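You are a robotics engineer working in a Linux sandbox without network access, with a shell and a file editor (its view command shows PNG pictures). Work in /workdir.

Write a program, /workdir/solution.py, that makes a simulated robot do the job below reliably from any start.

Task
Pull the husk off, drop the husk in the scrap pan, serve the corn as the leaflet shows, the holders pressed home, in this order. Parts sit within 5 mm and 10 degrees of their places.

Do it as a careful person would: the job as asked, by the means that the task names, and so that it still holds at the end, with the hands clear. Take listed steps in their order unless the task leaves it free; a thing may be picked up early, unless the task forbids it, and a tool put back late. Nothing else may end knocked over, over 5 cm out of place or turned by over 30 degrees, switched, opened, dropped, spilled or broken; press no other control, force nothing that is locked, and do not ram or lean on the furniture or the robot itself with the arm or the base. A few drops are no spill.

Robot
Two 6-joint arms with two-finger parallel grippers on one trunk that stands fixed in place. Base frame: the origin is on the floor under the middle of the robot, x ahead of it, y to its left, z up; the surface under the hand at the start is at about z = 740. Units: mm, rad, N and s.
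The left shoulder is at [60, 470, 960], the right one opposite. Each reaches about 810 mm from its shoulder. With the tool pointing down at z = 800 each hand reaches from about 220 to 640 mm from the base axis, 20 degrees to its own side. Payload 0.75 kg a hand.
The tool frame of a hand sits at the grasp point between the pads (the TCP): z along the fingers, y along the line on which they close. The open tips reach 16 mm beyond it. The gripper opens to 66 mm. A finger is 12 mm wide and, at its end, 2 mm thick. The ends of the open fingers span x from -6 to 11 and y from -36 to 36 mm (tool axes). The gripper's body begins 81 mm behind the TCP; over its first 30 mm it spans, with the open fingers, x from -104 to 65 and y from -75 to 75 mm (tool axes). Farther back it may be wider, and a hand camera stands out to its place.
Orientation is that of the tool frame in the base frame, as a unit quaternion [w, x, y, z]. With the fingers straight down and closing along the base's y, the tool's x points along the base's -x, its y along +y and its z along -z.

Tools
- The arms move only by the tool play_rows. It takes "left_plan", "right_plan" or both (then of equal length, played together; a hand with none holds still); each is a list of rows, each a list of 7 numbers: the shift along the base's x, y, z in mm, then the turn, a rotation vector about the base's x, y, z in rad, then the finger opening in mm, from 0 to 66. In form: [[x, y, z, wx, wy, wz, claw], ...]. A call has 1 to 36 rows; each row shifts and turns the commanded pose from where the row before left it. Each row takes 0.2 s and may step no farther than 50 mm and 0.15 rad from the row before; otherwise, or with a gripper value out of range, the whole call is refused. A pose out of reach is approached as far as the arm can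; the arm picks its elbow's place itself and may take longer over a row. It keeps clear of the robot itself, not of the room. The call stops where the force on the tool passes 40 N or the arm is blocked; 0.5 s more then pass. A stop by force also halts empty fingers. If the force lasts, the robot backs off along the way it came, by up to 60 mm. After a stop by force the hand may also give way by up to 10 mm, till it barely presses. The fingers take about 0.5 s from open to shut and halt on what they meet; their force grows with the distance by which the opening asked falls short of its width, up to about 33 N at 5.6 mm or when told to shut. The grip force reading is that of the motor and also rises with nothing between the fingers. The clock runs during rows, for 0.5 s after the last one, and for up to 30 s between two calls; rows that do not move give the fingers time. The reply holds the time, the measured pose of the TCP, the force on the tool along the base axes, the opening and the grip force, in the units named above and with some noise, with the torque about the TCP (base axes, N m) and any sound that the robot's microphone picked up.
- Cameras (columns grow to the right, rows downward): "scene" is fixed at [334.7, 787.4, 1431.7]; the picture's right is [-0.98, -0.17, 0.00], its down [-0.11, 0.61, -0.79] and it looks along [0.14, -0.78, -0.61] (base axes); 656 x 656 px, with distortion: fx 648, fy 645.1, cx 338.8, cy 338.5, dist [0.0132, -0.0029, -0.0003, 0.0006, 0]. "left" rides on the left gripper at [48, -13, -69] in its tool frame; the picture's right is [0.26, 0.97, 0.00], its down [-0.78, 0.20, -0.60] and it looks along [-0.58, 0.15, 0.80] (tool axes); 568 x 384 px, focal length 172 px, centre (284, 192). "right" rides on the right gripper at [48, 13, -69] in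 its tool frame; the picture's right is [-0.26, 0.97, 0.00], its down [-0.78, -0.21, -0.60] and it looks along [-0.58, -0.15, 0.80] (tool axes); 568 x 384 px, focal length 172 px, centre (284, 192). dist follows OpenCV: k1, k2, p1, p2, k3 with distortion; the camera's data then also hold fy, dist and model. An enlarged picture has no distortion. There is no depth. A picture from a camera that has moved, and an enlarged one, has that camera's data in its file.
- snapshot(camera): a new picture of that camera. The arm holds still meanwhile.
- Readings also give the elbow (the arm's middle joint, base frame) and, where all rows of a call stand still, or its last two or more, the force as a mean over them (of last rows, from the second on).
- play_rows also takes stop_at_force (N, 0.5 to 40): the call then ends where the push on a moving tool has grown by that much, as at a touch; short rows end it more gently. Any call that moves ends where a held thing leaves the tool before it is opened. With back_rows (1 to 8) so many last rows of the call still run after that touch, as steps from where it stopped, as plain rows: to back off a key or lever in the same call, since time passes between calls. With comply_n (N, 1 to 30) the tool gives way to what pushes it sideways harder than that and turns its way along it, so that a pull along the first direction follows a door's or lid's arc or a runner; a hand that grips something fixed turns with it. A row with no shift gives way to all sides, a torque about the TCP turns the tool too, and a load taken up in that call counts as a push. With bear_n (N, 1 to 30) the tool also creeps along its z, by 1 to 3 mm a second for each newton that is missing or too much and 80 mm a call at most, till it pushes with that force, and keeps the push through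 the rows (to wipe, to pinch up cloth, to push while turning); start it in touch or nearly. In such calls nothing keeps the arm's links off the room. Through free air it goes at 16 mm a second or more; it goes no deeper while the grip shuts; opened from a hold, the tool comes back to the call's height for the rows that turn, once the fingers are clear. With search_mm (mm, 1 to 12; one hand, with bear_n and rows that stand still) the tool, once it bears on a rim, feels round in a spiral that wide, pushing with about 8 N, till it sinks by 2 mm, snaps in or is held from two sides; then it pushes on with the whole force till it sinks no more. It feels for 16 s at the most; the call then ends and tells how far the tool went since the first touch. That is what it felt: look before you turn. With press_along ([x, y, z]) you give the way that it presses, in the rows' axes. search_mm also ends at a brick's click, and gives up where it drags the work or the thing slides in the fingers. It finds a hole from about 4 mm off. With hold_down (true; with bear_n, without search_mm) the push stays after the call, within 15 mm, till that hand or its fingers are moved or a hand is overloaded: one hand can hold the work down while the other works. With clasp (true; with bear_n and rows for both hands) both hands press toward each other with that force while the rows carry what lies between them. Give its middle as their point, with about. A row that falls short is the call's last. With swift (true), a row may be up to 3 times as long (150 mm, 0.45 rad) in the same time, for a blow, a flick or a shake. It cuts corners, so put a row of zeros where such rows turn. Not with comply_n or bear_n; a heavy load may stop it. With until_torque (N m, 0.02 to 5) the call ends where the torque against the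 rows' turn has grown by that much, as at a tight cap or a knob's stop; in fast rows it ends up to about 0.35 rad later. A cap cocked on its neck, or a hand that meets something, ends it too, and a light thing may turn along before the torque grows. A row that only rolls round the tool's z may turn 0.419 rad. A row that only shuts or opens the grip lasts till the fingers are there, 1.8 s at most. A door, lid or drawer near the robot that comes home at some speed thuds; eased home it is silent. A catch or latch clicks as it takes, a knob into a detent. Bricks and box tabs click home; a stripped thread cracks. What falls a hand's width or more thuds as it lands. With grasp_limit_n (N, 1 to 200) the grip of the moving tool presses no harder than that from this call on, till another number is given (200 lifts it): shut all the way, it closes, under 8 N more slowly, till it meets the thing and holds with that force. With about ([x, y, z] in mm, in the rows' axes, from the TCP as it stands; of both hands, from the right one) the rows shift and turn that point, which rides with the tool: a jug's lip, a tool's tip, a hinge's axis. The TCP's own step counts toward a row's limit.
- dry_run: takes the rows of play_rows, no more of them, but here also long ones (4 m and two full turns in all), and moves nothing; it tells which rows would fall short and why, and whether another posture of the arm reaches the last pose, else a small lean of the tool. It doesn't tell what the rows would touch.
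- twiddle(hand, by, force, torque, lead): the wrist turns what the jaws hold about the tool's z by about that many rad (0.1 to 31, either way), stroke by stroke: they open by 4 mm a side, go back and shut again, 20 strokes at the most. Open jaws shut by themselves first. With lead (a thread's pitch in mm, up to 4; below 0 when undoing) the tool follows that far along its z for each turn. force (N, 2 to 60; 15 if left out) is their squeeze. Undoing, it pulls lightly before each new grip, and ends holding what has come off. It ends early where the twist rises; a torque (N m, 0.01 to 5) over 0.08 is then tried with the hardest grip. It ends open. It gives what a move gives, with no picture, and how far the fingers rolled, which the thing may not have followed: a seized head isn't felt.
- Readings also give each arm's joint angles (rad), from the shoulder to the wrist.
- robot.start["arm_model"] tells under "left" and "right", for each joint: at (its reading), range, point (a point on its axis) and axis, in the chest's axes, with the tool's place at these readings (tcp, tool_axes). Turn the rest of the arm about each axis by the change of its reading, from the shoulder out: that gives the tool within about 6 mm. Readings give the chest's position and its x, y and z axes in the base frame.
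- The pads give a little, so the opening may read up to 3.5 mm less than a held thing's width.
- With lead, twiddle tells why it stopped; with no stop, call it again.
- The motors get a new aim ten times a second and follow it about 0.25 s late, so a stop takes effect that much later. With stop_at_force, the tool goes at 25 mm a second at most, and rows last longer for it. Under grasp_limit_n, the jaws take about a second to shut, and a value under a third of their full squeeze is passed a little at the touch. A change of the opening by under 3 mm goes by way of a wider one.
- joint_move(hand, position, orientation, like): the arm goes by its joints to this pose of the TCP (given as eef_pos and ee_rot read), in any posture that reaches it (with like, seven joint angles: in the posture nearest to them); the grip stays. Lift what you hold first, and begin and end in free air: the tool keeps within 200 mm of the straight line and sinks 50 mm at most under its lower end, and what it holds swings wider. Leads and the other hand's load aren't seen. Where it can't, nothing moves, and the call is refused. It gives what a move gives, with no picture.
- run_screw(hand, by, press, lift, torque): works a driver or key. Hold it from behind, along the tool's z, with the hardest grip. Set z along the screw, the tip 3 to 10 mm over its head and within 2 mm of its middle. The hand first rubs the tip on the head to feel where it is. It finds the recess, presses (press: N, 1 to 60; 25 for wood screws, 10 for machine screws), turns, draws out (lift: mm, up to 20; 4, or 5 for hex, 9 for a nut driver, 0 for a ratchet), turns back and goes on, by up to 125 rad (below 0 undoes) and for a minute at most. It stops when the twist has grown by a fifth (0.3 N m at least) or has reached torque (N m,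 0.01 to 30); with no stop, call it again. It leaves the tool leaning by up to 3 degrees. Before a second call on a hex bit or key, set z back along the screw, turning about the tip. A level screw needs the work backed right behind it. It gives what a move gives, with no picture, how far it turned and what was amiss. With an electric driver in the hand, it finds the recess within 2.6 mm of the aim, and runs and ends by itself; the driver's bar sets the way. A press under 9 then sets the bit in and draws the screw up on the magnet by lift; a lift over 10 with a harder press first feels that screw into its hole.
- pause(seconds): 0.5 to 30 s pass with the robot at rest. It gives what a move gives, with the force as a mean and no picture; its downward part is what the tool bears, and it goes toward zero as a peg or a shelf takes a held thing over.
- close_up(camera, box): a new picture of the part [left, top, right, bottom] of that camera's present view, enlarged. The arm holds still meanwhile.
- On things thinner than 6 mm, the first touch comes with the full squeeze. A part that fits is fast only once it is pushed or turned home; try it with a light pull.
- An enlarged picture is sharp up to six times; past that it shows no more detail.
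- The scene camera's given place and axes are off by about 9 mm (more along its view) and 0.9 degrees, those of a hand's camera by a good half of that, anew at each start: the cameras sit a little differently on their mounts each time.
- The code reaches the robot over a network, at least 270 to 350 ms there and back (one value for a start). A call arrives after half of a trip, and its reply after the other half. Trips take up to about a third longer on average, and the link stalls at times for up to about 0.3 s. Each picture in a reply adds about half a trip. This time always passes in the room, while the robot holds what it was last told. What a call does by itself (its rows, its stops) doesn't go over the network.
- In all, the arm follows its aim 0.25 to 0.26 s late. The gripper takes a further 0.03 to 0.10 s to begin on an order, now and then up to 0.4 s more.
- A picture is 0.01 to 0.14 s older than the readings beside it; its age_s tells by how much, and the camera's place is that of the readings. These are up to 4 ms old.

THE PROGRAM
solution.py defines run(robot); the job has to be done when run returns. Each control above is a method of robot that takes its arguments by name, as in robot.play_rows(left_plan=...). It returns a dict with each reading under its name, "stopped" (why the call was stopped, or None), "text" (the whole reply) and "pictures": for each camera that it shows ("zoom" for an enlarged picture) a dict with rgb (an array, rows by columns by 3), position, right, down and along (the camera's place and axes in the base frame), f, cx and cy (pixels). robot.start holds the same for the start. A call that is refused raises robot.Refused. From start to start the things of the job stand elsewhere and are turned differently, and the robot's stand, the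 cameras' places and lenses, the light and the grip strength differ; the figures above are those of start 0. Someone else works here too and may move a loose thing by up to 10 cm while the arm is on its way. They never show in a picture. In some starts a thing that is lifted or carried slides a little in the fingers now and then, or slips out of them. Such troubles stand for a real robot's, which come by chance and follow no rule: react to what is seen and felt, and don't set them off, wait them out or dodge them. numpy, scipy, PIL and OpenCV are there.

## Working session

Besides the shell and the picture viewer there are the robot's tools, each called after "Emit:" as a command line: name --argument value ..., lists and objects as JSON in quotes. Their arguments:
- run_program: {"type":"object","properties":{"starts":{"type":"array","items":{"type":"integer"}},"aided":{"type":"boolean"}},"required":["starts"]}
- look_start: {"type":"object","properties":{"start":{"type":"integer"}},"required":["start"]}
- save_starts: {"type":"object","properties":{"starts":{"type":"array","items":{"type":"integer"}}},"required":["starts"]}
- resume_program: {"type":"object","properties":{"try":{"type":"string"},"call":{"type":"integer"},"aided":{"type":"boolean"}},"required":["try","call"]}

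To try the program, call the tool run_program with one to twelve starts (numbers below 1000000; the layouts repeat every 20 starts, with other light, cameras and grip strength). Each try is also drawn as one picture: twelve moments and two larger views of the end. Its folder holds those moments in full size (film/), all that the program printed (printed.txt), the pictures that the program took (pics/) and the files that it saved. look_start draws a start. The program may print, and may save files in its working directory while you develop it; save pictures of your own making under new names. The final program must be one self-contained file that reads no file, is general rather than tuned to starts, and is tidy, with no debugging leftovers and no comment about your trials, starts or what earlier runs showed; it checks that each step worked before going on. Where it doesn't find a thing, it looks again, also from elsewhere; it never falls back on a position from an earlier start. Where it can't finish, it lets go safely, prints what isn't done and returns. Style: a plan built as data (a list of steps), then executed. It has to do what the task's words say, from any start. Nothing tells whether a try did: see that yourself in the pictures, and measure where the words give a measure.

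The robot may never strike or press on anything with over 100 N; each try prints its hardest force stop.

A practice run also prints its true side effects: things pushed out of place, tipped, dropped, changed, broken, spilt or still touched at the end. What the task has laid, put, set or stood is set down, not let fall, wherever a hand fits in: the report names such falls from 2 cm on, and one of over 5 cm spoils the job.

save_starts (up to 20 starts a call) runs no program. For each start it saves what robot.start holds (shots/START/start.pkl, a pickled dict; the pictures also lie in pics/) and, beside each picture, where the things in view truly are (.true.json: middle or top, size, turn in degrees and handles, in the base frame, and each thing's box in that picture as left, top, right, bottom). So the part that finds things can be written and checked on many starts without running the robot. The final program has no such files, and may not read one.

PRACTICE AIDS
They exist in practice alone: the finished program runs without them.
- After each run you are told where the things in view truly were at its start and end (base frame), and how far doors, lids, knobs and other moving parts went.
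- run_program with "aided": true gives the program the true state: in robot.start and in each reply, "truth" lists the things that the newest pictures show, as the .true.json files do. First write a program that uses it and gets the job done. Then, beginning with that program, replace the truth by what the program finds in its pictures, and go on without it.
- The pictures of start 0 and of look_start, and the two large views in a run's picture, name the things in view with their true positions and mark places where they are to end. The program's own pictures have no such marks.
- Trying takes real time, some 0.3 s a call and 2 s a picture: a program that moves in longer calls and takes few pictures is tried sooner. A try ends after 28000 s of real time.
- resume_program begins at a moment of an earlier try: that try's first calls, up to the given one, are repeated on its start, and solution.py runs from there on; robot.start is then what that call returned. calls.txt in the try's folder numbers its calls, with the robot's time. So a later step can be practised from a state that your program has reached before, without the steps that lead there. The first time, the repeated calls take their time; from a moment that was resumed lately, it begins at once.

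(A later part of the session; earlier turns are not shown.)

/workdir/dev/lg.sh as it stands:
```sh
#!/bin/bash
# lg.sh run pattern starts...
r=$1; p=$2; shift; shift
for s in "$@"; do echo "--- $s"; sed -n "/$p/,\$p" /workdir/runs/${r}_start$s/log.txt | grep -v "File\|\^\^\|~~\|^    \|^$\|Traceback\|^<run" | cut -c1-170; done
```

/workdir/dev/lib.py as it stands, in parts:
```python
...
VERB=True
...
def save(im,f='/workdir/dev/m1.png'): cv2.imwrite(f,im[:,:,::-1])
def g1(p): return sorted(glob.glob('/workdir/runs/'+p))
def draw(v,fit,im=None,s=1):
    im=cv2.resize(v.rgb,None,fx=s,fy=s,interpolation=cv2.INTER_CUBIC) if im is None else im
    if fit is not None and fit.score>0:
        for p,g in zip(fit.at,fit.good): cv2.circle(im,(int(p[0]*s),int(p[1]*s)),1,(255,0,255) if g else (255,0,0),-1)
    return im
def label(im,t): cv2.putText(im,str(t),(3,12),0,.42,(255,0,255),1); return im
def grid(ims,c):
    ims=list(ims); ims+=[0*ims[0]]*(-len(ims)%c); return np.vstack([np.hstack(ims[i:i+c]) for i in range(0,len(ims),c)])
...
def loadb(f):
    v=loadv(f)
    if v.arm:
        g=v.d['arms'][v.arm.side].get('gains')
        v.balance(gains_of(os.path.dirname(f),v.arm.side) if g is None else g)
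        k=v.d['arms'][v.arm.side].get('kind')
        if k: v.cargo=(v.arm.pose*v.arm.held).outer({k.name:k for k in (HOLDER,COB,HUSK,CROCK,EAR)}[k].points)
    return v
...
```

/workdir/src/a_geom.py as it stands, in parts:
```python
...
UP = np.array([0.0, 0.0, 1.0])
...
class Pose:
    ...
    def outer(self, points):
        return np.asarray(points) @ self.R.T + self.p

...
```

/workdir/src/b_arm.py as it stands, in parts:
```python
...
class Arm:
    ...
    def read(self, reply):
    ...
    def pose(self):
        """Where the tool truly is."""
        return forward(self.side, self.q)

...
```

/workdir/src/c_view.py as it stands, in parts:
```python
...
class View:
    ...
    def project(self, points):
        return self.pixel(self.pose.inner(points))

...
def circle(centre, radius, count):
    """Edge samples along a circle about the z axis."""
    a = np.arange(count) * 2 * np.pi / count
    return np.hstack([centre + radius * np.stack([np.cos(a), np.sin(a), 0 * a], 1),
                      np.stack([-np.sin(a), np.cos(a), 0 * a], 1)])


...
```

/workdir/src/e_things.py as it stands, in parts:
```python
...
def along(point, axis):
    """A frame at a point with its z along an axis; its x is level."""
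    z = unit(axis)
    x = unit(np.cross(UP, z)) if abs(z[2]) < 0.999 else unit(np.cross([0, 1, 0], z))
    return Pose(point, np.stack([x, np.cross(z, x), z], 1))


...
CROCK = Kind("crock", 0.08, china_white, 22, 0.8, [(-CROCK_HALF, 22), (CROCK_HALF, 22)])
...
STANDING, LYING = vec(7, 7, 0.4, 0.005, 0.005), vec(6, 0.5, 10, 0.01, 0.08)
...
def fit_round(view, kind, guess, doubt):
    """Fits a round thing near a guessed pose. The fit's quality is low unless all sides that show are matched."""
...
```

Emit:
run_program --starts '[80,81,83,85,88,89,91,93,95,99]' --aided true

```text
start 80: the program ran to its end; ended at 933 s after 512 calls; force stops 0; side effects: none; picture: runs/031_start80/film.png
truly, at the start (base frame, mm): husk middle [330.0, 315.0, 778.0], turned -91.0 degrees; scrap pan inside top [529.0, -292.0, 744.0], turned 90.0 degrees; corn server middle [456.0, -31.0, 749.0], turned -87.0 degrees; trimmed cob middle [330.0, 248.0, 778.0], turned 91.0 degrees; trimmed cob middle [407.0, 257.0, 774.0], turned -95.0 degrees; trimmed cob middle [484.0, 257.0, 774.0], turned -95.0 degrees; trimmed cob middle [561.0, 257.0, 774.0], turned -96.0 degrees; butter crock middle [373.0, -386.0, 770.0], turned -94.0 degrees; corn holder middle [364.0, -182.0, 786.0], turned -94.0 degrees; corn holder middle [360.0, -228.0, 786.0], turned -94.0 degrees; corn holder middle [357.0, -274.0, 786.0], turned -94.0 degrees; corn holder middle [354.0, -319.0, 786.0], turned -94.0 degrees; corn holder middle [412.0, -185.0, 786.0], turned -94.0 degrees; corn holder middle [408.0, -231.0, 786.0], turned -94.0 degrees; corn holder middle [405.0, -277.0, 786.0], turned -94.0 degrees; corn holder middle [402.0, -323.0, 786.0], turned -94.0 degrees
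truly, at the end (base frame, mm): husk middle [524.0, -287.0, 771.0], turned 2.0 degrees; scrap pan inside top [529.0, -292.0, 744.0], turned 90.0 degrees; corn server middle [439.0, 2.0, 749.0], turned -88.0 degrees; trimmed cob middle [314.0, -2.0, 771.0], turned 2.0 degrees; trimmed cob middle [376.0, 0.0, 770.0], turned 2.0 degrees; trimmed cob middle [440.0, 1.0, 770.0], turned 2.0 degrees; trimmed cob middle [506.0, 3.0, 771.0], turned 2.0 degrees; butter crock middle [572.0, 9.0, 766.0], turned -77.0 degrees; corn holder middle [316.0, -87.0, 770.0], turned -179.0 degrees; corn holder middle [380.0, -85.0, 770.0], turned -178.0 degrees; corn holder middle [444.0, -84.0, 770.0], turned -178.0 degrees; corn holder middle [509.0, -82.0, 770.0], turned -178.0 degrees; corn holder middle [311.0, 84.0, 770.0], turned -168.0 degrees; corn holder middle [373.0, 85.0, 770.0], turned 1.0 degrees; corn holder middle [437.0, 86.0, 770.0], turned 0.0 degrees; corn holder middle [503.0, 88.0, 771.0], turned -177.0 degrees
[933s #512] done

start 81: the program ran to its end; ended at 1031 s after 594 calls; force stops 0; side effects: none; picture: runs/031_start81/film.png
truly, at the start (base frame, mm): husk middle [336.0, 329.0, 778.0], turned -96.0 degrees; scrap pan inside top [527.0, -286.0, 744.0], turned 80.0 degrees; corn server middle [455.0, 10.0, 749.0], turned -94.0 degrees; trimmed cob middle [330.0, 262.0, 778.0], turned 86.0 degrees; trimmed cob middle [408.0, 265.0, 774.0], turned -100.0 degrees; trimmed cob middle [484.0, 258.0, 774.0], turned -100.0 degrees; trimmed cob middle [561.0, 252.0, 774.0], turned -100.0 degrees; butter crock middle [354.0, -389.0, 770.0], turned -93.0 degrees; corn holder middle [341.0, -185.0, 786.0], turned -93.0 degrees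; corn holder middle [339.0, -231.0, 786.0], turned -93.0 degrees; corn holder middle [336.0, -277.0, 786.0], turned -93.0 degrees; corn holder middle [334.0, -323.0, 786.0], turned -93.0 degrees; corn holder middle [389.0, -188.0, 786.0], turned -93.0 degrees; corn holder middle [387.0, -234.0, 786.0], turned -93.0 degrees; corn holder middle [384.0, -279.0, 786.0], turned -93.0 degrees; corn holder middle [382.0, -325.0, 786.0], turned -93.0 degrees
truly, at the end (base frame, mm): husk middle [528.0, -281.0, 771.0], turned 170.0 degrees; scrap pan inside top [527.0, -286.0, 744.0], turned 80.0 degrees; corn server middle [444.0, 20.0, 749.0], turned -93.0 degrees; trimmed cob middle [319.0, 28.0, 770.0], turned -120.0 degrees; trimmed cob middle [382.0, 23.0, 770.0], turned -120.0 degrees; trimmed cob middle [446.0, 20.0, 770.0], turned -3.0 degrees; trimmed cob middle [510.0, 16.0, 770.0], turned -3.0 degrees; butter crock middle [577.0, 12.0, 766.0], turned -86.0 degrees; corn holder middle [315.0, -57.0, 770.0], turned 177.0 degrees; corn holder middle [377.0, -62.0, 770.0], turned 177.0 degrees; corn holder middle [441.0, -65.0, 770.0], turned 177.0 degrees; corn holder middle [506.0, -69.0, 770.0], turned 177.0 degrees; corn holder middle [323.0, 113.0, 770.0], turned -180.0 degrees; corn holder middle [387.0, 107.0, 770.0], turned -6.0 degrees; corn holder middle [451.0, 105.0, 770.0], turned 177.0 degrees; corn holder middle [514.0, 101.0, 770.0], turned 177.0 degrees
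[382s #202] TROUBLE lay cob 2 in its groove the cob does not lie in the middle of its groove
[1031s #594] done

start 83: the program ran to its end; ended at 899 s after 503 calls; force stops 0; side effects: none; picture: runs/031_start83/film.png
truly, at the start (base frame, mm): husk middle [330.0, 315.0, 778.0], turned -91.0 degrees; scrap pan inside top [530.0, -290.0, 744.0], turned 90.0 degrees; corn server middle [455.0, 18.0, 749.0], turned -100.0 degrees; trimmed cob middle [330.0, 248.0, 778.0], turned 91.0 degrees; trimmed cob middle [407.0, 257.0, 774.0], turned -95.0 degrees; trimmed cob middle [484.0, 257.0, 774.0], turned -95.0 degrees; trimmed cob middle [561.0, 257.0, 774.0], turned -96.0 degrees; butter crock middle [374.0, -391.0, 770.0], turned -94.0 degrees; corn holder middle [362.0, -187.0, 786.0], turned -94.0 degrees; corn holder middle [360.0, -233.0, 786.0], turned -94.0 degrees; corn holder middle [357.0, -278.0, 786.0], turned -94.0 degrees; corn holder middle [354.0, -324.0, 786.0], turned -94.0 degrees; corn holder middle [410.0, -190.0, 786.0], turned -94.0 degrees; corn holder middle [408.0, -236.0, 786.0], turned -94.0 degrees; corn holder middle [405.0, -281.0, 786.0], turned -94.0 degrees; corn holder middle [402.0, -327.0, 786.0], turned -94.0 degrees
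truly, at the end (base frame, mm): husk middle [530.0, -286.0, 771.0], turned 1.0 degrees; scrap pan inside top [530.0, -290.0, 744.0], turned 90.0 degrees; corn server middle [446.0, 31.0, 749.0], turned -99.0 degrees; trimmed cob middle [322.0, 52.0, 770.0], turned -127.0 degrees; trimmed cob middle [385.0, 41.0, 770.0], turned -9.0 degrees; trimmed cob middle [448.0, 31.0, 770.0], turned -125.0 degrees; trimmed cob middle [512.0, 20.0, 770.0], turned -127.0 degrees; butter crock middle [577.0, 8.0, 766.0], turned -95.0 degrees; corn holder middle [308.0, -31.0, 770.0], turned 171.0 degrees; corn holder middle [372.0, -43.0, 770.0], turned 171.0 degrees; corn holder middle [435.0, -53.0, 770.0], turned 171.0 degrees; corn holder middle [498.0, -64.0, 770.0], turned 170.0 degrees; corn holder middle [336.0, 136.0, 770.0], turned 175.0 degrees; corn holder middle [398.0, 125.0, 770.0], turned 175.0 degrees; corn holder middle [462.0, 115.0, 770.0], turned 174.0 degrees; corn holder middle [526.0, 104.0, 770.0], turned 166.0 degrees
[899s #503] done

start 85: the program ran to its end; ended at 934 s after 514 calls; force stops 0; side effects: none; picture: runs/031_start85/film.png
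truly, at the start (base frame, mm): husk middle [330.0, 315.0, 778.0], turned -91.0 degrees; scrap pan inside top [529.0, -263.0, 744.0], turned 87.0 degrees; corn server middle [441.0, 15.0, 749.0], turned -81.0 degrees; trimmed cob middle [330.0, 248.0, 778.0], turned 91.0 degrees; trimmed cob middle [407.0, 257.0, 774.0], turned -95.0 degrees; trimmed cob middle [484.0, 257.0, 774.0], turned -95.0 degrees; trimmed cob middle [561.0, 257.0, 774.0], turned -96.0 degrees; butter crock middle [376.0, -374.0, 770.0], turned -86.0 degrees; corn holder middle [338.0, -173.0, 786.0], turned -86.0 degrees; corn holder middle [341.0, -219.0, 786.0], turned -86.0 degrees; corn holder middle [344.0, -264.0, 786.0], turned -86.0 degrees; corn holder middle [347.0, -310.0, 786.0], turned -86.0 degrees; corn holder middle [386.0, -170.0, 786.0], turned -86.0 degrees; corn holder middle [389.0, -215.0, 786.0], turned -86.0 degrees; corn holder middle [392.0, -261.0, 786.0], turned -86.0 degrees; corn holder middle [395.0, -307.0, 786.0], turned -86.0 degrees
truly, at the end (base frame, mm): husk middle [526.0, -259.0, 771.0], turned 178.0 degrees; scrap pan inside top [529.0, -263.0, 744.0], turned 87.0 degrees; corn server middle [437.0, 23.0, 749.0], turned -80.0 degrees; trimmed cob middle [312.0, 2.0, 770.0], turned 10.0 degrees; trimmed cob middle [376.0, 12.0, 770.0], turned -108.0 degrees; trimmed cob middle [439.0, 23.0, 770.0], turned 10.0 degrees; trimmed cob middle [502.0, 36.0, 770.0], turned 10.0 degrees; butter crock middle [569.0, 47.0, 766.0], turned 20.0 degrees; corn holder middle [327.0, -82.0, 770.0], turned -170.0 degrees; corn holder middle [390.0, -72.0, 770.0], turned -171.0 degrees; corn holder middle [453.0, -61.0, 770.0], turned -170.0 degrees; corn holder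 middle [516.0, -48.0, 770.0], turned -170.0 degrees; corn holder middle [298.0, 86.0, 770.0], turned 5.0 degrees; corn holder middle [363.0, 96.0, 770.0], turned 9.0 degrees; corn holder middle [424.0, 107.0, 770.0], turned 10.0 degrees; corn holder middle [487.0, 120.0, 770.0], turned 14.0 degrees
[934s #514] done

start 88: the program ran to its end; ended at 898 s after 499 calls; force stops 0; side effects: none; picture: runs/031_start88/film.png
truly, at the start (base frame, mm): husk middle [336.0, 336.0, 778.0], turned -96.0 degrees; scrap pan inside top [530.0, -290.0, 744.0], turned 90.0 degrees; corn server middle [440.0, 9.0, 749.0], turned -99.0 degrees; trimmed cob middle [329.0, 269.0, 778.0], turned 85.0 degrees; trimmed cob middle [407.0, 271.0, 774.0], turned -101.0 degrees; trimmed cob middle [484.0, 264.0, 774.0], turned -101.0 degrees; trimmed cob middle [560.0, 257.0, 774.0], turned -101.0 degrees; butter crock middle [334.0, -376.0, 770.0], turned -103.0 degrees; corn holder middle [358.0, -173.0, 786.0], turned -103.0 degrees; corn holder middle [347.0, -218.0, 786.0], turned -103.0 degrees; corn holder middle [337.0, -263.0, 786.0], turned -103.0 degrees; corn holder middle [326.0, -308.0, 786.0], turned -103.0 degrees; corn holder middle [405.0, -185.0, 786.0], turned -103.0 degrees; corn holder middle [394.0, -229.0, 786.0], turned -103.0 degrees; corn holder middle [383.0, -274.0, 786.0], turned -103.0 degrees; corn holder middle [373.0, -319.0, 786.0], turned -103.0 degrees
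truly, at the end (base frame, mm): husk middle [532.0, -286.0, 771.0], turned 2.0 degrees; corn server middle [430.0, 26.0, 749.0], turned -98.0 degrees; trimmed cob middle [305.0, 45.0, 770.0], turned -8.0 degrees; trimmed cob middle [368.0, 36.0, 770.0], turned -8.0 degrees; trimmed cob middle [432.0, 25.0, 771.0], turned -8.0 degrees; trimmed cob middle [496.0, 18.0, 770.0], turned -8.0 degrees; butter crock middle [334.0, -376.0, 770.0], turned -103.0 degrees; corn holder middle [293.0, -39.0, 770.0], turned 172.0 degrees; corn holder middle [356.0, -48.0, 770.0], turned 172.0 degrees; corn holder middle [421.0, -59.0, 770.0], turned 172.0 degrees; corn holder middle [484.0, -66.0, 770.0], turned 173.0 degrees; corn holder middle [444.0, 110.0, 771.0], turned 173.0 degrees; corn holder middle [507.0, 103.0, 770.0], turned 166.0 degrees; holder board middle [357.0, -281.0, 758.0], turned -103.0 degrees; cob board middle [449.0, 305.0, 748.0], turned -95.0 degrees; scrap pan middle [530.0, -290.0, 765.0], turned -90.0 degrees
[858s #473] TROUBLE set the butter crock in  the crock is not where it was
[870s #481] TROUBLE set the butter crock in  the crock is not where it was
[882s #489] TROUBLE set the butter crock in  the crock is not where it was
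[894s #497] TROUBLE set the butter crock in  the crock is not where it was
[898s #499] GAVE UP

start 89: the program ran to its end; ended at 884 s after 484 calls; force stops 0; side effects: none; picture: runs/031_start89/film.png
truly, at the start (base frame, mm): husk middle [332.0, 333.0, 778.0], turned -93.0 degrees; scrap pan inside top [525.0, -280.0, 744.0], turned 96.0 degrees; corn server middle [460.0, -1.0, 749.0], turned -95.0 degrees; trimmed cob middle [330.0, 266.0, 778.0], turned 89.0 degrees; trimmed cob middle [408.0, 273.0, 774.0], turned -97.0 degrees; trimmed cob middle [485.0, 270.0, 774.0], turned -97.0 degrees; trimmed cob middle [562.0, 268.0, 774.0], turned -97.0 degrees; butter crock middle [365.0, -388.0, 770.0], turned -90.0 degrees; corn holder middle [341.0, -185.0, 786.0], turned -90.0 degrees; corn holder middle [341.0, -231.0, 786.0], turned -90.0 degrees; corn holder middle [341.0, -277.0, 786.0], turned -90.0 degrees; corn holder middle [341.0, -323.0, 786.0], turned -90.0 degrees; corn holder middle [389.0, -185.0, 786.0], turned -90.0 degrees; corn holder middle [389.0, -231.0, 786.0], turned -90.0 degrees; corn holder middle [389.0, -277.0, 786.0], turned -90.0 degrees; corn holder middle [389.0, -323.0, 786.0], turned -90.0 degrees
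truly, at the end (base frame, mm): husk middle [520.0, -276.0, 771.0], turned 7.0 degrees; scrap pan inside top [525.0, -280.0, 744.0], turned 96.0 degrees; corn server middle [440.0, 27.0, 749.0], turned -94.0 degrees; trimmed cob middle [316.0, 37.0, 770.0], turned -5.0 degrees; trimmed cob middle [378.0, 32.0, 770.0], turned -130.0 degrees; trimmed cob middle [442.0, 26.0, 770.0], turned -4.0 degrees; trimmed cob middle [506.0, 19.0, 770.0], turned -5.0 degrees; butter crock middle [366.0, -388.0, 770.0], turned -90.0 degrees; corn holder middle [309.0, -48.0, 770.0], turned 175.0 degrees; corn holder middle [371.0, -53.0, 770.0], turned 175.0 degrees; corn holder middle [435.0, -59.0, 770.0], turned 175.0 degrees; corn holder middle [498.0, -66.0, 770.0], turned 175.0 degrees; corn holder middle [322.0, 122.0, 770.0], turned 176.0 degrees; corn holder middle [385.0, 117.0, 770.0], turned 177.0 degrees; corn holder middle [448.0, 111.0, 770.0], turned -5.0 degrees; corn holder middle [514.0, 104.0, 770.0], turned 167.0 degrees
[576s #309] TROUBLE press the holders of cob the right hand missed the holder
[883s #484] CRASH press the holders of cob 4 home TypeError("unsupported operand type(s) for +: 'NoneType' and 'float'")

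start 91: the program ran to its end; ended at 882 s after 483 calls; force stops 0; side effects: none; picture: runs/031_start91/film.png
truly, at the start (base frame, mm): husk middle [340.0, 366.0, 778.0], turned -100.0 degrees; scrap pan inside top [530.0, -290.0, 744.0], turned 90.0 degrees; corn server middle [448.0, -32.0, 749.0], turned -88.0 degrees; trimmed cob middle [329.0, 300.0, 778.0], turned 82.0 degrees; trimmed cob middle [406.0, 297.0, 774.0], turned -105.0 degrees; trimmed cob middle [482.0, 284.0, 774.0], turned -105.0 degrees; trimmed cob middle [559.0, 272.0, 774.0], turned -105.0 degrees; butter crock middle [374.0, -389.0, 770.0], turned -87.0 degrees; corn holder middle [341.0, -187.0, 786.0], turned -87.0 degrees; corn holder middle [343.0, -233.0, 786.0], turned -87.0 degrees; corn holder middle [345.0, -279.0, 786.0], turned -87.0 degrees; corn holder middle [347.0, -325.0, 786.0], turned -87.0 degrees; corn holder middle [389.0, -185.0, 786.0], turned -87.0 degrees; corn holder middle [391.0, -231.0, 786.0], turned -87.0 degrees; corn holder middle [393.0, -277.0, 786.0], turned -87.0 degrees; corn holder middle [395.0, -323.0, 786.0], turned -87.0 degrees
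truly, at the end (base frame, mm): husk middle [527.0, -279.0, 771.0], turned -180.0 degrees; scrap pan inside top [530.0, -290.0, 744.0], turned 90.0 degrees; corn server middle [433.0, 2.0, 749.0], turned -90.0 degrees; trimmed cob middle [307.0, 1.0, 771.0], turned 1.0 degrees; trimmed cob middle [372.0, 1.0, 771.0], turned 0.0 degrees; trimmed cob middle [434.0, 2.0, 770.0], turned 1.0 degrees; trimmed cob middle [501.0, 2.0, 770.0], turned 0.0 degrees; butter crock middle [567.0, 4.0, 766.0], turned -99.0 degrees; corn holder middle [308.0, -84.0, 770.0], turned -179.0 degrees; corn holder middle [373.0, -84.0, 770.0], turned -180.0 degrees; corn holder middle [435.0, -83.0, 770.0], turned -180.0 degrees; corn holder middle [502.0, -83.0, 770.0], turned -179.0 degrees; corn holder middle [305.0, 86.0, 770.0], turned -5.0 degrees; corn holder middle [372.0, 86.0, 770.0], turned -179.0 degrees; corn holder middle [501.0, 88.0, 770.0], turned 2.0 degrees; holder board middle [370.0, -291.0, 758.0], turned -87.0 degrees
[882s #483] done

start 93: the program ran to its end; ended at 976 s after 543 calls; force stops 0; side effects: none; picture: runs/031_start93/film.png
truly, at the start (base frame, mm): husk middle [330.0, 315.0, 778.0], turned -91.0 degrees; scrap pan inside top [504.0, -280.0, 744.0], turned 91.0 degrees; corn server middle [447.0, -18.0, 749.0], turned -92.0 degrees; trimmed cob middle [330.0, 248.0, 778.0], turned 91.0 degrees; trimmed cob middle [407.0, 257.0, 774.0], turned -95.0 degrees; trimmed cob middle [484.0, 257.0, 774.0], turned -95.0 degrees; trimmed cob middle [561.0, 257.0, 774.0], turned -96.0 degrees; butter crock middle [361.0, -374.0, 770.0], turned -90.0 degrees; corn holder middle [337.0, -171.0, 786.0], turned -90.0 degrees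; corn holder middle [337.0, -217.0, 786.0], turned -90.0 degrees; corn holder middle [337.0, -263.0, 786.0], turned -90.0 degrees; corn holder middle [337.0, -309.0, 786.0], turned -90.0 degrees; corn holder middle [385.0, -171.0, 786.0], turned -90.0 degrees; corn holder middle [385.0, -217.0, 786.0], turned -90.0 degrees; corn holder middle [385.0, -263.0, 786.0], turned -90.0 degrees; corn holder middle [385.0, -309.0, 786.0], turned -90.0 degrees
truly, at the end (base frame, mm): husk middle [501.0, -271.0, 771.0], turned 160.0 degrees; scrap pan inside top [504.0, -280.0, 744.0], turned 91.0 degrees; corn server middle [434.0, 16.0, 749.0], turned -93.0 degrees; trimmed cob middle [309.0, 23.0, 771.0], turned -2.0 degrees; trimmed cob middle [372.0, 19.0, 771.0], turned -3.0 degrees; trimmed cob middle [437.0, 16.0, 771.0], turned -2.0 degrees; trimmed cob middle [501.0, 11.0, 770.0], turned -118.0 degrees; butter crock middle [568.0, 8.0, 766.0], turned -95.0 degrees; corn holder middle [305.0, -62.0, 770.0], turned 178.0 degrees; corn holder middle [367.0, -66.0, 770.0], turned 177.0 degrees; corn holder middle [434.0, -69.0, 770.0], turned 178.0 degrees; corn holder middle [497.0, -74.0, 770.0], turned 177.0 degrees; corn holder middle [312.0, 108.0, 770.0], turned -173.0 degrees; corn holder middle [376.0, 104.0, 770.0], turned -142.0 degrees; corn holder middle [441.0, 102.0, 770.0], turned -2.0 degrees; corn holder middle [505.0, 96.0, 770.0], turned -3.0 degrees
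[976s #543] done

start 95: the program ran to its end; ended at 1025 s after 531 calls; force stops 0; side effects: none; picture: runs/031_start95/film.png
truly, at the start (base frame, mm): husk middle [330.0, 315.0, 778.0], turned -91.0 degrees; scrap pan inside top [530.0, -290.0, 744.0], turned 90.0 degrees; corn server middle [462.0, -30.0, 749.0], turned -94.0 degrees; trimmed cob middle [330.0, 248.0, 778.0], turned 91.0 degrees; trimmed cob middle [407.0, 257.0, 774.0], turned -95.0 degrees; trimmed cob middle [484.0, 257.0, 774.0], turned -95.0 degrees; trimmed cob middle [561.0, 257.0, 774.0], turned -96.0 degrees; butter crock middle [365.0, -388.0, 770.0], turned -90.0 degrees; corn holder middle [341.0, -185.0, 786.0], turned -90.0 degrees; corn holder middle [341.0, -231.0, 786.0], turned -90.0 degrees; corn holder middle [341.0, -277.0, 786.0], turned -90.0 degrees; corn holder middle [341.0, -323.0, 786.0], turned -90.0 degrees; corn holder middle [389.0, -185.0, 786.0], turned -90.0 degrees; corn holder middle [389.0, -231.0, 786.0], turned -90.0 degrees; corn holder middle [389.0, -277.0, 786.0], turned -90.0 degrees; corn holder middle [389.0, -323.0, 786.0], turned -90.0 degrees
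truly, at the end (base frame, mm): husk middle [526.0, -281.0, 771.0], turned 92.0 degrees; scrap pan inside top [530.0, -290.0, 744.0], turned 90.0 degrees; corn server middle [472.0, 48.0, 749.0], turned -96.0 degrees; trimmed cob middle [346.0, 61.0, 771.0], turned -7.0 degrees; trimmed cob middle [410.0, 55.0, 770.0], turned -6.0 degrees; trimmed cob middle [473.0, 48.0, 770.0], turned -6.0 degrees; trimmed cob middle [537.0, 37.0, 771.0], turned 173.0 degrees; butter crock middle [605.0, 34.0, 766.0], turned 29.0 degrees; corn holder middle [337.0, -23.0, 770.0], turned 173.0 degrees; corn holder middle [400.0, -30.0, 770.0], turned 174.0 degrees; corn holder middle [464.0, -37.0, 770.0], turned 174.0 degrees; corn holder middle [528.0, -47.0, 771.0], turned 173.0 degrees; corn holder middle [356.0, 146.0, 770.0], turned -8.0 degrees; corn holder middle [483.0, 133.0, 770.0], turned -11.0 degrees; corn holder middle [547.0, 122.0, 771.0], turned 174.0 degrees; holder board middle [365.0, -291.0, 758.0], turned -90.0 degrees
[1025s #531] done

start 99: the program ran to its end; ended at 986 s after 573 calls; force stops 0; side effects: none; picture: runs/031_start99/film.png
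truly, at the start (base frame, mm): husk middle [329.0, 320.0, 778.0], turned -90.0 degrees; scrap pan inside top [530.0, -290.0, 744.0], turned 90.0 degrees; corn server middle [442.0, -17.0, 749.0], turned -96.0 degrees; trimmed cob middle [331.0, 253.0, 778.0], turned 92.0 degrees; trimmed cob middle [408.0, 263.0, 774.0], turned -94.0 degrees; trimmed cob middle [485.0, 265.0, 774.0], turned -94.0 degrees; trimmed cob middle [562.0, 267.0, 774.0], turned -94.0 degrees; butter crock middle [365.0, -388.0, 770.0], turned -91.0 degrees; corn holder middle [346.0, -185.0, 786.0], turned -91.0 degrees; corn holder middle [345.0, -231.0, 786.0], turned -91.0 degrees; corn holder middle [344.0, -277.0, 786.0], turned -91.0 degrees; corn holder middle [342.0, -323.0, 786.0], turned -91.0 degrees; corn holder middle [394.0, -186.0, 786.0], turned -91.0 degrees; corn holder middle [393.0, -232.0, 786.0], turned -91.0 degrees; corn holder middle [392.0, -278.0, 786.0], turned -91.0 degrees; corn holder middle [390.0, -324.0, 786.0], turned -91.0 degrees
truly, at the end (base frame, mm): husk middle [528.0, -283.0, 771.0], turned 18.0 degrees; scrap pan inside top [530.0, -290.0, 744.0], turned 90.0 degrees; corn server middle [422.0, 11.0, 749.0], turned -95.0 degrees; trimmed cob middle [299.0, 22.0, 770.0], turned -5.0 degrees; trimmed cob middle [360.0, 15.0, 771.0], turned -5.0 degrees; trimmed cob middle [423.0, 9.0, 770.0], turned -5.0 degrees; trimmed cob middle [487.0, 5.0, 770.0], turned -5.0 degrees; butter crock middle [555.0, -3.0, 766.0], turned -103.0 degrees; corn holder middle [292.0, -62.0, 770.0], turned 175.0 degrees; corn holder middle [353.0, -70.0, 770.0], turned 175.0 degrees; corn holder middle [416.0, -76.0, 770.0], turned 175.0 degrees; corn holder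 middle [480.0, -80.0, 770.0], turned 175.0 degrees; corn holder middle [306.0, 107.0, 770.0], turned 176.0 degrees; corn holder middle [367.0, 100.0, 770.0], turned 178.0 degrees; corn holder middle [431.0, 94.0, 770.0], turned 179.0 degrees; corn holder middle [495.0, 90.0, 770.0], turned 175.0 degrees
[986s #573] done
```

```bash
cd /workdir; dev/lg.sh 031 "set the butter" 88 | head -24; grep -B12 -A22 "CRASH" runs/031_start89/log.txt | tail -42 | cut -c1-170; grep -B12 "missed the holder" runs/031_start89/log.txt | grep "^\[" | cut -c1-170 | head; grep "slide\|drag\|^\[.*server v0[23]" runs/031_start95/log.txt | cut -c1-150; grep -h "crock at" runs/031*/log.txt
```

```text
--- 88
[850s #467] ===== set the butter crock in the ring
[850s #467] crock by right [0, 7]
[853s #470] search crock v109 [(0.27), (0.06), (0.45), (0.0), (0.27), (0.3), (0.08), (0.02), (0.05), (0.04), (0.22), (0.0), (0.01), (0.23)]
[853s #471] confirm crock 0.46 [ 335.  -378.7  770.1] [-0. -0.  1.]
[858s #473] see crock v111 [(0.21), (0.04), (0.06)] []
[858s #473] TROUBLE set the butter crock in  the crock is not where it was
[862s #475] ===== set the butter crock in the ring
[862s #475] crock by right [0, 7]
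[865s #478] search crock v113 [(0.25), (0.06), (0.46), (0.02), (0.25), (0.24), (0.07), (0.02), (0.03), (0.02), (0.02), (0.24), (0.05), (0.15)]
[865s #479] confirm crock 0.43 [ 334.7 -379.   770. ] [-0.  0.  1.]
[870s #481] see crock v115 [(0.39), (0.04), (0.39)] []
[870s #481] TROUBLE set the butter crock in  the crock is not where it was
[874s #483] ===== set the butter crock in the ring
[874s #483] crock by right [0, 7]
[877s #486] search crock v117 [(0.26), (0.06), (0.43), (0.02), (0.27), (0.24), (0.07), (0.01), (0.03), (0.02), (0.07), (0.22), (0.02), (0.09)]
[877s #487] confirm crock 0.43 [ 334.8 -379.1  770. ] [-0.  0.  1.]
[882s #489] see crock v119 [(0.29), (0.05), (0.3)] []
[882s #489] TROUBLE set the butter crock in  the crock is not where it was
[886s #491] ===== set the butter crock in the ring
[886s #491] crock by right [0, 7]
[889s #494] search crock v121 [(0.23), (0.07), (0.03), (0.39), (0.24), (0.26), (0.07), (0.02), (0.03), (0.24), (0.02), (0.02), (0.09), (0.2)]
[889s #495] confirm crock 0.42 [ 334.7 -378.8  770. ] [-0.  0.  1.]
[894s #497] see crock v123 [(0.39), (0.06), (0.39)] []
    v = _look(rig, arm, box); n = G['pic'] = G.get('pic', 0) + 1
  File "solution.py", line 452, in look
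    view.pose = arm.pose * arm.mount
                ^^^^^^^^
  File "solution.py", line 213, in pose
    return forward(self.side, self.q)
                              ^^^^^^
  File "solution.py", line 208, in q
    return self.reading + self.offset
           ~~~~~~~~~~~~~^~~~~~~~~~~~~
TypeError: unsupported operand type(s) for +: 'NoneType' and 'float'

[883s #484] CRASH press the holders of cob 4 home TypeError("unsupported operand type(s) for +: 'NoneType' and 'float'")
[576s #309] TROUBLE press the holders of cob the right hand missed the holder
[162s #72] slide [0. 0. 0.] [-24.  32.   0.] 5990 277
[168s #74] server v022 0.4 94 [ 2.7  0.6  0.8  0.  -0.1 -0.2]
[176s #77] server v023 0.34 242 [ 1.9  7.  -2.1 -0.  -0.1 -2.5]
[176s #77] server v023 0.77 482 [ 7.7 -3.7 -2.2 -0.1 -0.3  0. ]
[185s #80] server v024 0.79 189 [-1.2 -2.3  1.   0.1 -0.1  0.2]
[185s #80] slide [-0.5 -2.8  0. ] [-12.   0.   0.] -138 509
[202s #87] server v026 0.91 85 [ 2.2  1.6  1.1 -0.1 -0.  -0.2]
[222s #100] server v027 0.8 177 [-1.1  0.7  1.2  0.   0.   0.1]
[915s #505] crock at [1. 0. 0.] [1.1 0.3 1.4]
[969s #556] crock at [1. 0. 0.] [4.5 2.8 7.9]
[984s #566] crock at [3.5 0.  0. ] [3.5 0.4 7.8]
[997s #575] crock at [-0.2  2.2  0. ] [2.9 1.3 7.3]
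[1014s #587] crock at [-0.3 -2.2  0. ] [ 0.3 -1.6  2. ]
[847s #471] crock at [1. 0. 0.] [1.9 0.7 7. ]
[861s #481] crock at [3.5 0.  0. ] [ 4.2 -1.   7.9]
[874s #490] crock at [-0.2  2.2  0. ] [1.9 4.2 7.4]
[883s #496] crock at [-0.3 -2.2  0. ] [-1.3 -2.4  0.6]
[918s #507] crock at [1. 0. 0.] [ 0.4 -0.3  1.4]
[865s #476] crock at [1. 0. 0.] [0.4 1.6 1.4]
[878s #482] crock at [1. 0. 0.] [4.1 3.2 7.9]
[888s #489] crock at [3.5 0.  0. ] [ 4.8  0.9 11.7]
[902s #498] crock at [-0.2  2.2  0. ] [1.  3.  7.3]
[916s #507] crock at [-0.3 -2.2  0. ] [ 0.7 -0.3  7. ]
[929s #516] crock at [2.2 2.2 0. ] [4.6 3.4 9.3]
[941s #524] crock at [ 2.2 -2.2  0. ] [ 5.4 -0.5  9.6]
[959s #536] crock at [-1.5  0.   0. ] [-0.7  1.3  1. ]
[956s #500] crock at [1. 0. 0.] [ 4.1 -2.1  9. ]
[967s #507] crock at [3.5 0.  0. ] [ 5.2 -1.1 10.7]
[983s #518] crock at [-0.2  2.2  0. ] [2.2 1.  4.2]
[930s #538] crock at [1. 0. 0.] [1.2 1.1 6.6]
[943s #547] crock at [3.5 0.  0. ] [6.  1.9 7.8]
[958s #557] crock at [-0.2  2.2  0. ] [0.6 1.4 6. ]
[970s #566] crock at [-0.3 -2.2  0. ] [-0.5 -2.3  0.9]
```

```bash
cd /workdir; grep -B40 "CRASH" runs/031_start89/log.txt | grep -v "^    \|\^\^" | cut -c1-150 | tail -18; grep -B40 "TROUBLE press" runs/031_start89/log.txt | grep "^\[" | tail -8 | cut -c1-170; cd dev; cat > t80.py <<'EOF'
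exec(open('lib.py').read()); VERB=False
ims=[]
for f in g1('031_start88/v11[015]*.png')+g1('031_start88/v119*.png'):
    v=loadb(f); c=[t for t in v.truth if 'crock' in t['name']][0]['centre']
    fit=fit_round(v,CROCK,along(np.array(c),UP),STANDING)
    print(f[-25:],fit.quality,fit.share,fit.score,fit.pose.p-c)
    ims.append(label(draw(v,None if True else fit),f[-22:]))
    for p,g in zip(v.project(fit.pose.outer(fit.points[:,:3])),fit.good): cv2.circle(ims[-1],(int(p[0]),int(p[1])),1,(255,0,255) if g else (255,0,0),-1)
save(grid(ims,2))
EOF
python3 t80.py; cat ../src/c_view.py | sed -n 60,245p
```

```text
[867s #474] push 17 2.5:3.5[-1.2  4.7]F11.8 -2.5:-2.2[-0.3  1.8]F-18.7
[869s #475] push 9 2.7:3.3[-0.4  4.8]F4.4 -2.7:-2.4[0.3 1.9]F-8.8
[870s #476] push 0 2.9:4.8[-0.3  3. ]F-3.3 -2.9:-3.5[0.4 0.8]F-1.6
[872s #477] push 0 2.5:1.5[-0.1  2.4]F4.2 -2.5:-0.4[-0.7  0.2]F4.8
[883s #484] Traceback (most recent call last):
  File "solution.py", line 2592, in run
  File "solution.py", line 2476, in attempt
  File "solution.py", line 2422, in fit_holders
  File "solution.py", line 2385, in holders_home
  File "solution.py", line 2006, in check_laid
  File "solution.py", line 1583, in check_server
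  File "solution.py", line 2526, in look
  File "solution.py", line 452, in look
  File "solution.py", line 213, in pose
  File "solution.py", line 208, in q
TypeError: unsupported operand type(s) for +: 'NoneType' and 'float'

[883s #484] CRASH press the holders of cob 4 home TypeError("unsupported operand type(s) for +: 'NoneType' and 'float'")
[558s #297] server v064 0.59 89 [-0.5  0.2  0.3 -0.  -0.1  0.1]
[558s #298] see cob v065 [(0.96)] [ 0.  -0.2  0.2]
[558s #298] cob off [-0.5 -0.5] -0.2594661542380905
[558s #298] ===== press the holders of cob 3 home
[562s #300] see holder v066 [(0.46), (0.46), (0.42)] [-0.3 -3.  -0. ]
[572s #307] missed 0.0
[576s #309] Traceback (most recent call last):
[576s #309] TROUBLE press the holders of cob the right hand missed the holder
88/v110_right_confirm.png 0.46867310151826613 0.46867310151826613 146.22600767369903 [ 1.   -2.77  0.07]
tart88/v111_right_see.png 0.2147653258898739 0.2147653258898739 33.07386018704058 [ 0.47 -2.81  0.01]
tart88/v115_right_see.png 0.39239001278938807 0.39239001278938807 39.63139129172819 [ 0.52 -2.68  0.05]
tart88/v119_right_see.png 0.29519854911288124 0.29519854911288124 45.75577511249659 [ 0.82 -2.38  0.09]
    """Edge samples (point, tangent) along a straight edge."""
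    a, b = vec(*a), vec(*b)
    t = (np.arange(count)[:, None] + 0.5) / count
    return np.hstack([a + (b - a) * t, np.tile(unit(b - a), (count, 1))])


def circle(centre, radius, count):
    """Edge samples along a circle about the z axis."""
    a = np.arange(count) * 2 * np.pi / count
    return np.hstack([centre + radius * np.stack([np.cos(a), np.sin(a), 0 * a], 1),
                      np.stack([-np.sin(a), np.cos(a), 0 * a], 1)])


def turned_part(*profile):
    """Corner points of a convex round part, from (z, radius) pairs."""
    return np.vstack([circle(vec(0, 0, z), radius, 32)[:, :3] for z, radius in profile])


def filled_in(profile):
    """The profile with a (z, radius) pair at least every 10 mm."""
    z, radius = np.array(sorted(profile)).T
    return [(at, np.interp(at, z, radius)) for at in np.union1d(z, np.arange(z[0], z[-1], 10))]


def silhouette(parts, camera, spacing, wanted=None):
    """Edge samples round the outline of a solid of convex parts, with the inside against their normals."""
    def flat(points):
        points = camera.inner(points)
        return points[:, :2] / np.maximum(points[:, 2:], 1.0)

    rings = [part[cv2.convexHull(flat(part).astype(np.float32), returnPoints=False)[::-1, 0]] for part in parts]
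    edges = []
    for ring in rings[:wanted]:
        steps = np.roll(ring, -1, 0) - ring
        way = np.r_[0, np.cumsum(np.linalg.norm(steps, axis=1))]
        at = np.arange(spacing / 2, way[-1], spacing)
        k = np.searchsorted(way, at) - 1
        points = ring[k] + unit(steps[k]) * (at - way[k])[:, None]
        free = np.ones(len(points), bool)
        for other in (flat(r) for r in rings if r is not ring):
            normals = unit(np.roll(other, -1, 0) - other)[:, ::-1] * [-1, 1]
            free &= (flat(points) @ normals.T - (other * normals).sum(1)).max(1) > 0.002
        edges.append(np.hstack([points, unit(steps[k])])[free])
    return np.vstack(edges)


def find_edges(view, edges, reach, response):
    """Looks across each edge sample (camera's frame) for the best edge within reach (pixels).

    Returns its pixel, the normal and its strength."""
    at = view.pixel(edges[:, :3])
    along = unit(view.pixel(edges[:, :3] + 0.5 * edges[:, 3:]) - at)
    normal = along[:, ::-1] * [-1, 1]
    span = int(np.ceil(np.max(reach))) + 2
    steps = np.arange(-span, span + 1)
    across = at[:, None] + normal[:, None] * steps[:, None]
    profile = sum(view.sample(view.image, across + along[:, None] * t) for t in (-1.5, 0, 1.5)) / 3
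    strength = response(profile) * view.shows(across[:, 1:-1])
    steps, reach = steps[1:-1], reach[:, None]
    peak = np.zeros(strength.shape, bool)
    peak[:, 1:-1] = (strength[:, 1:-1] >= strength[:, :-2]) & (strength[:, 1:-1] > strength[:, 2:])
    score = np.sqrt(np.maximum(strength, 0)) * peak * np.exp(-1.4 * (steps / reach) ** 2) * (np.abs(steps) <= reach)
    row, top = np.arange(len(edges)), np.clip(score.argmax(1), 1, len(steps) - 2)
    a, b, c = (strength[row, top + k] for k in (-1, 0, 1))
    shift = steps[top] + np.clip(0.5 * (a - c) / np.minimum(a - 2 * b + c, -1e-9), -0.5, 0.5)
    return at + normal * shift[:, None], normal, b * (score[row, top] > 0)


def colour_step(colour):
    """A response to edges that have this colour on their inner side."""
    def response(profile):
        c = colour(profile)
        return c[:, :-2] - c[:, 2:]
    return response


def gauss_newton(residuals, x):
    r = residuals(x)
    J = np.stack([(residuals(x + 1e-4 * e) - r) / 1e-4 for e in np.eye(len(x))], 1)
    return x - np.linalg.lstsq(J, r, rcond=None)[0]


class EdgeFit:
    """Fits a thing to the edges in a picture.

    camera(x) is the camera's pose in the thing's frame; each x is a priori 0 give or take 1. Each feature is a
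    pair: edges(camera) gives the samples that can be seen, and response rates the edges found across them.
    reaches are the search widths in mm, round by round. score counts the samples found, share is their part."""

    def __init__(self, view, camera, x, features, reaches, faint=0.015, noise=1.0):
        self.x = np.array(x, float)
        for mm in reaches:
            eye, found = camera(self.x), []
            for edges, response in features:
                samples = edges(eye)
                seen = np.hstack([eye.inner(samples[:, :3]), samples[:, 3:] @ eye.R])
                use = (seen[:, 2] > 15) & view.shows(view.pixel(seen[:, :3]), 3)
                if use.any():
                    reach = np.clip(mm * view.f / seen[use, 2], 2, 60)
                    found.append((samples[use, :3], reach, *find_edges(view, seen[use], reach, response)))
            if sum(len(f[0]) for f in found) < 6:
                self.share = self.score = 0.0
                return
            self.points, reach, self.at, self.normal, strength = map(np.concatenate, zip(*found))
            trust = np.clip((strength - faint) / (3.3 * faint), 0, 1)
            for _ in range(3):
                weight = np.sqrt(trust) / (1 + (self.misses(view, camera(self.x)) / (0.3 * reach)) ** 2) / noise
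                self.x = gauss_newton(lambda x: np.r_[weight * self.misses(view, camera(x)), x], self.x)
            miss = np.abs(self.misses(view, camera(self.x))) / reach
            self.good = (trust > 0.3) & (miss < 0.5)
            self.score = (trust * np.exp(-4 * miss ** 2)).sum()
            self.share = self.score / len(miss)

    def misses(self, view, eye):
        return ((view.pixel(eye.inner(self.points)) - self.at) * self.normal).sum(1)


def best(fits):
    return max(fits, key=lambda fit: fit.score, default=None)


# ---------------------------------------------------------------- the fingers in their own camera

TIP_Z, TIP_X = 16.0, (-2.4, 7.9)
GAP_PER_WIDTH = 1.037
FINGER_SECTIONS = np.array([(-58, -24, 29, 30), (-40, -22, 29, 28), (-32, -19, 17.5, 24), (TIP_Z, *TIP_X, 1.8)])


def finger_edges(width):
    edges = []
    for s in (-1, 1):
        y = s * width / 2 * GAP_PER_WIDTH
        back, front = vec(TIP_X[0], y, TIP_Z), vec(TIP_X[1], y + s * 1.74, TIP_Z)
        edges += [segment(back, (TIP_X[1], y, TIP_Z), 8),
                  segment(front, front + 22 * vec(0.199, s * 0.444, -1), 14),
                  segment(back, back + 22 * vec(-0.346, s * 0.094, -1), 14)]
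    return np.vstack(edges)


def behind_fingers(view, points, grow=1.0):
    """Tells which points (camera's frame) the camera's own fingers hide."""
    eye, points = view.arm.mount.p, view.arm.mount.outer(points)
    z = np.r_[np.arange(-57, TIP_Z, 1.5), TIP_Z + grow]
    t = (z - eye[2]) / np.maximum(points[:, 2:] - eye[2], 1e-3)
    x, y = (eye[k] + t * (points[:, k, None] - eye[k]) for k in (0, 1))
    back, front, thick = (np.interp(z, FINGER_SECTIONS[:, 0], FINGER_SECTIONS[:, k]) for k in (1, 2, 3))
    y = np.abs(y) - view.width / 2 * GAP_PER_WIDTH
    return np.any((t > 0) & (t < 1.03) & (x > back - grow) & (x < front + grow) & (y > -grow) & (y < thick + grow), 1)


def unhidden(view, edges):
    """Wraps edges(camera) so that it leaves out what the fingers hide."""
    def visible(eye):
        samples = edges(eye)
        return samples[~behind_fingers(view, eye.inner(samples[:, :3]))]
    return visible


def finger_mask(view):
    """Pixels in which the fingers, and what they hold, hide the table."""
    rows, columns = np.indices((view.height // 4, view.breadth // 4))
    rays = view.ray(4 * np.stack([columns, rows], -1).reshape(-1, 2) + 2)
    hidden = behind_fingers(view, 500 * rays).reshape(rows.shape).astype(np.uint8)
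    hidden = cv2.resize(hidden, (view.breadth, view.height), interpolation=cv2.INTER_NEAREST)
    if view.cargo is not None:
        cv2.fillConvexPoly(hidden, cv2.convexHull(np.clip(view.project(view.cargo), -5000, 5000).astype(np.int32)), 1)
    return hidden > 0


def calibrate_mount(view):
    """Finds where the camera sits from its picture of the open fingers before the server."""
    given, edges = view.arm.mount, finger_edges(view.width)
    spread = vec(8, 8, 10, 0.004, 0.004, 0.008)
    blue = cv2.GaussianBlur(view.image[..., 2], (0, 0), 2.5)
    slope = np.hypot(cv2.Sobel(blue, -1, 1, 0), cv2.Sobel(blue, -1, 0, 1)) * (cv2.erode(blue, np.ones((11, 11))) < 0.6)
    grid = np.stack(np.meshgrid(*[np.arange(-n, n + 1, 1.5) for n in (18, 15, 27)]), -1).reshape(-1, 3)
    pixels = view.pixel(given.inner(edges[None, :, :3] - grid[:, None]))
    scores = np.sqrt(view.sample(slope, pixels) * view.shows(pixels)).mean(1)

    def response(profile):
        b = profile[..., 2]
        return np.abs(b[:, 2:] - b[:, :-2]) * (np.minimum(b[:, 2:], b[:, :-2]) < 0.65)

    fit = best(EdgeFit(view, lambda x: given.nudged(x * spread), np.r_[grid[i], 0, 0, 0] / spread,
                       [(lambda eye: edges, response)], (3, 1.5, 0.7, 0.5), 0.03) for i in np.argsort(-scores)[:4])
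    return given.nudged(fit.x * spread) if fit.score > 0.6 * len(edges) else None
```

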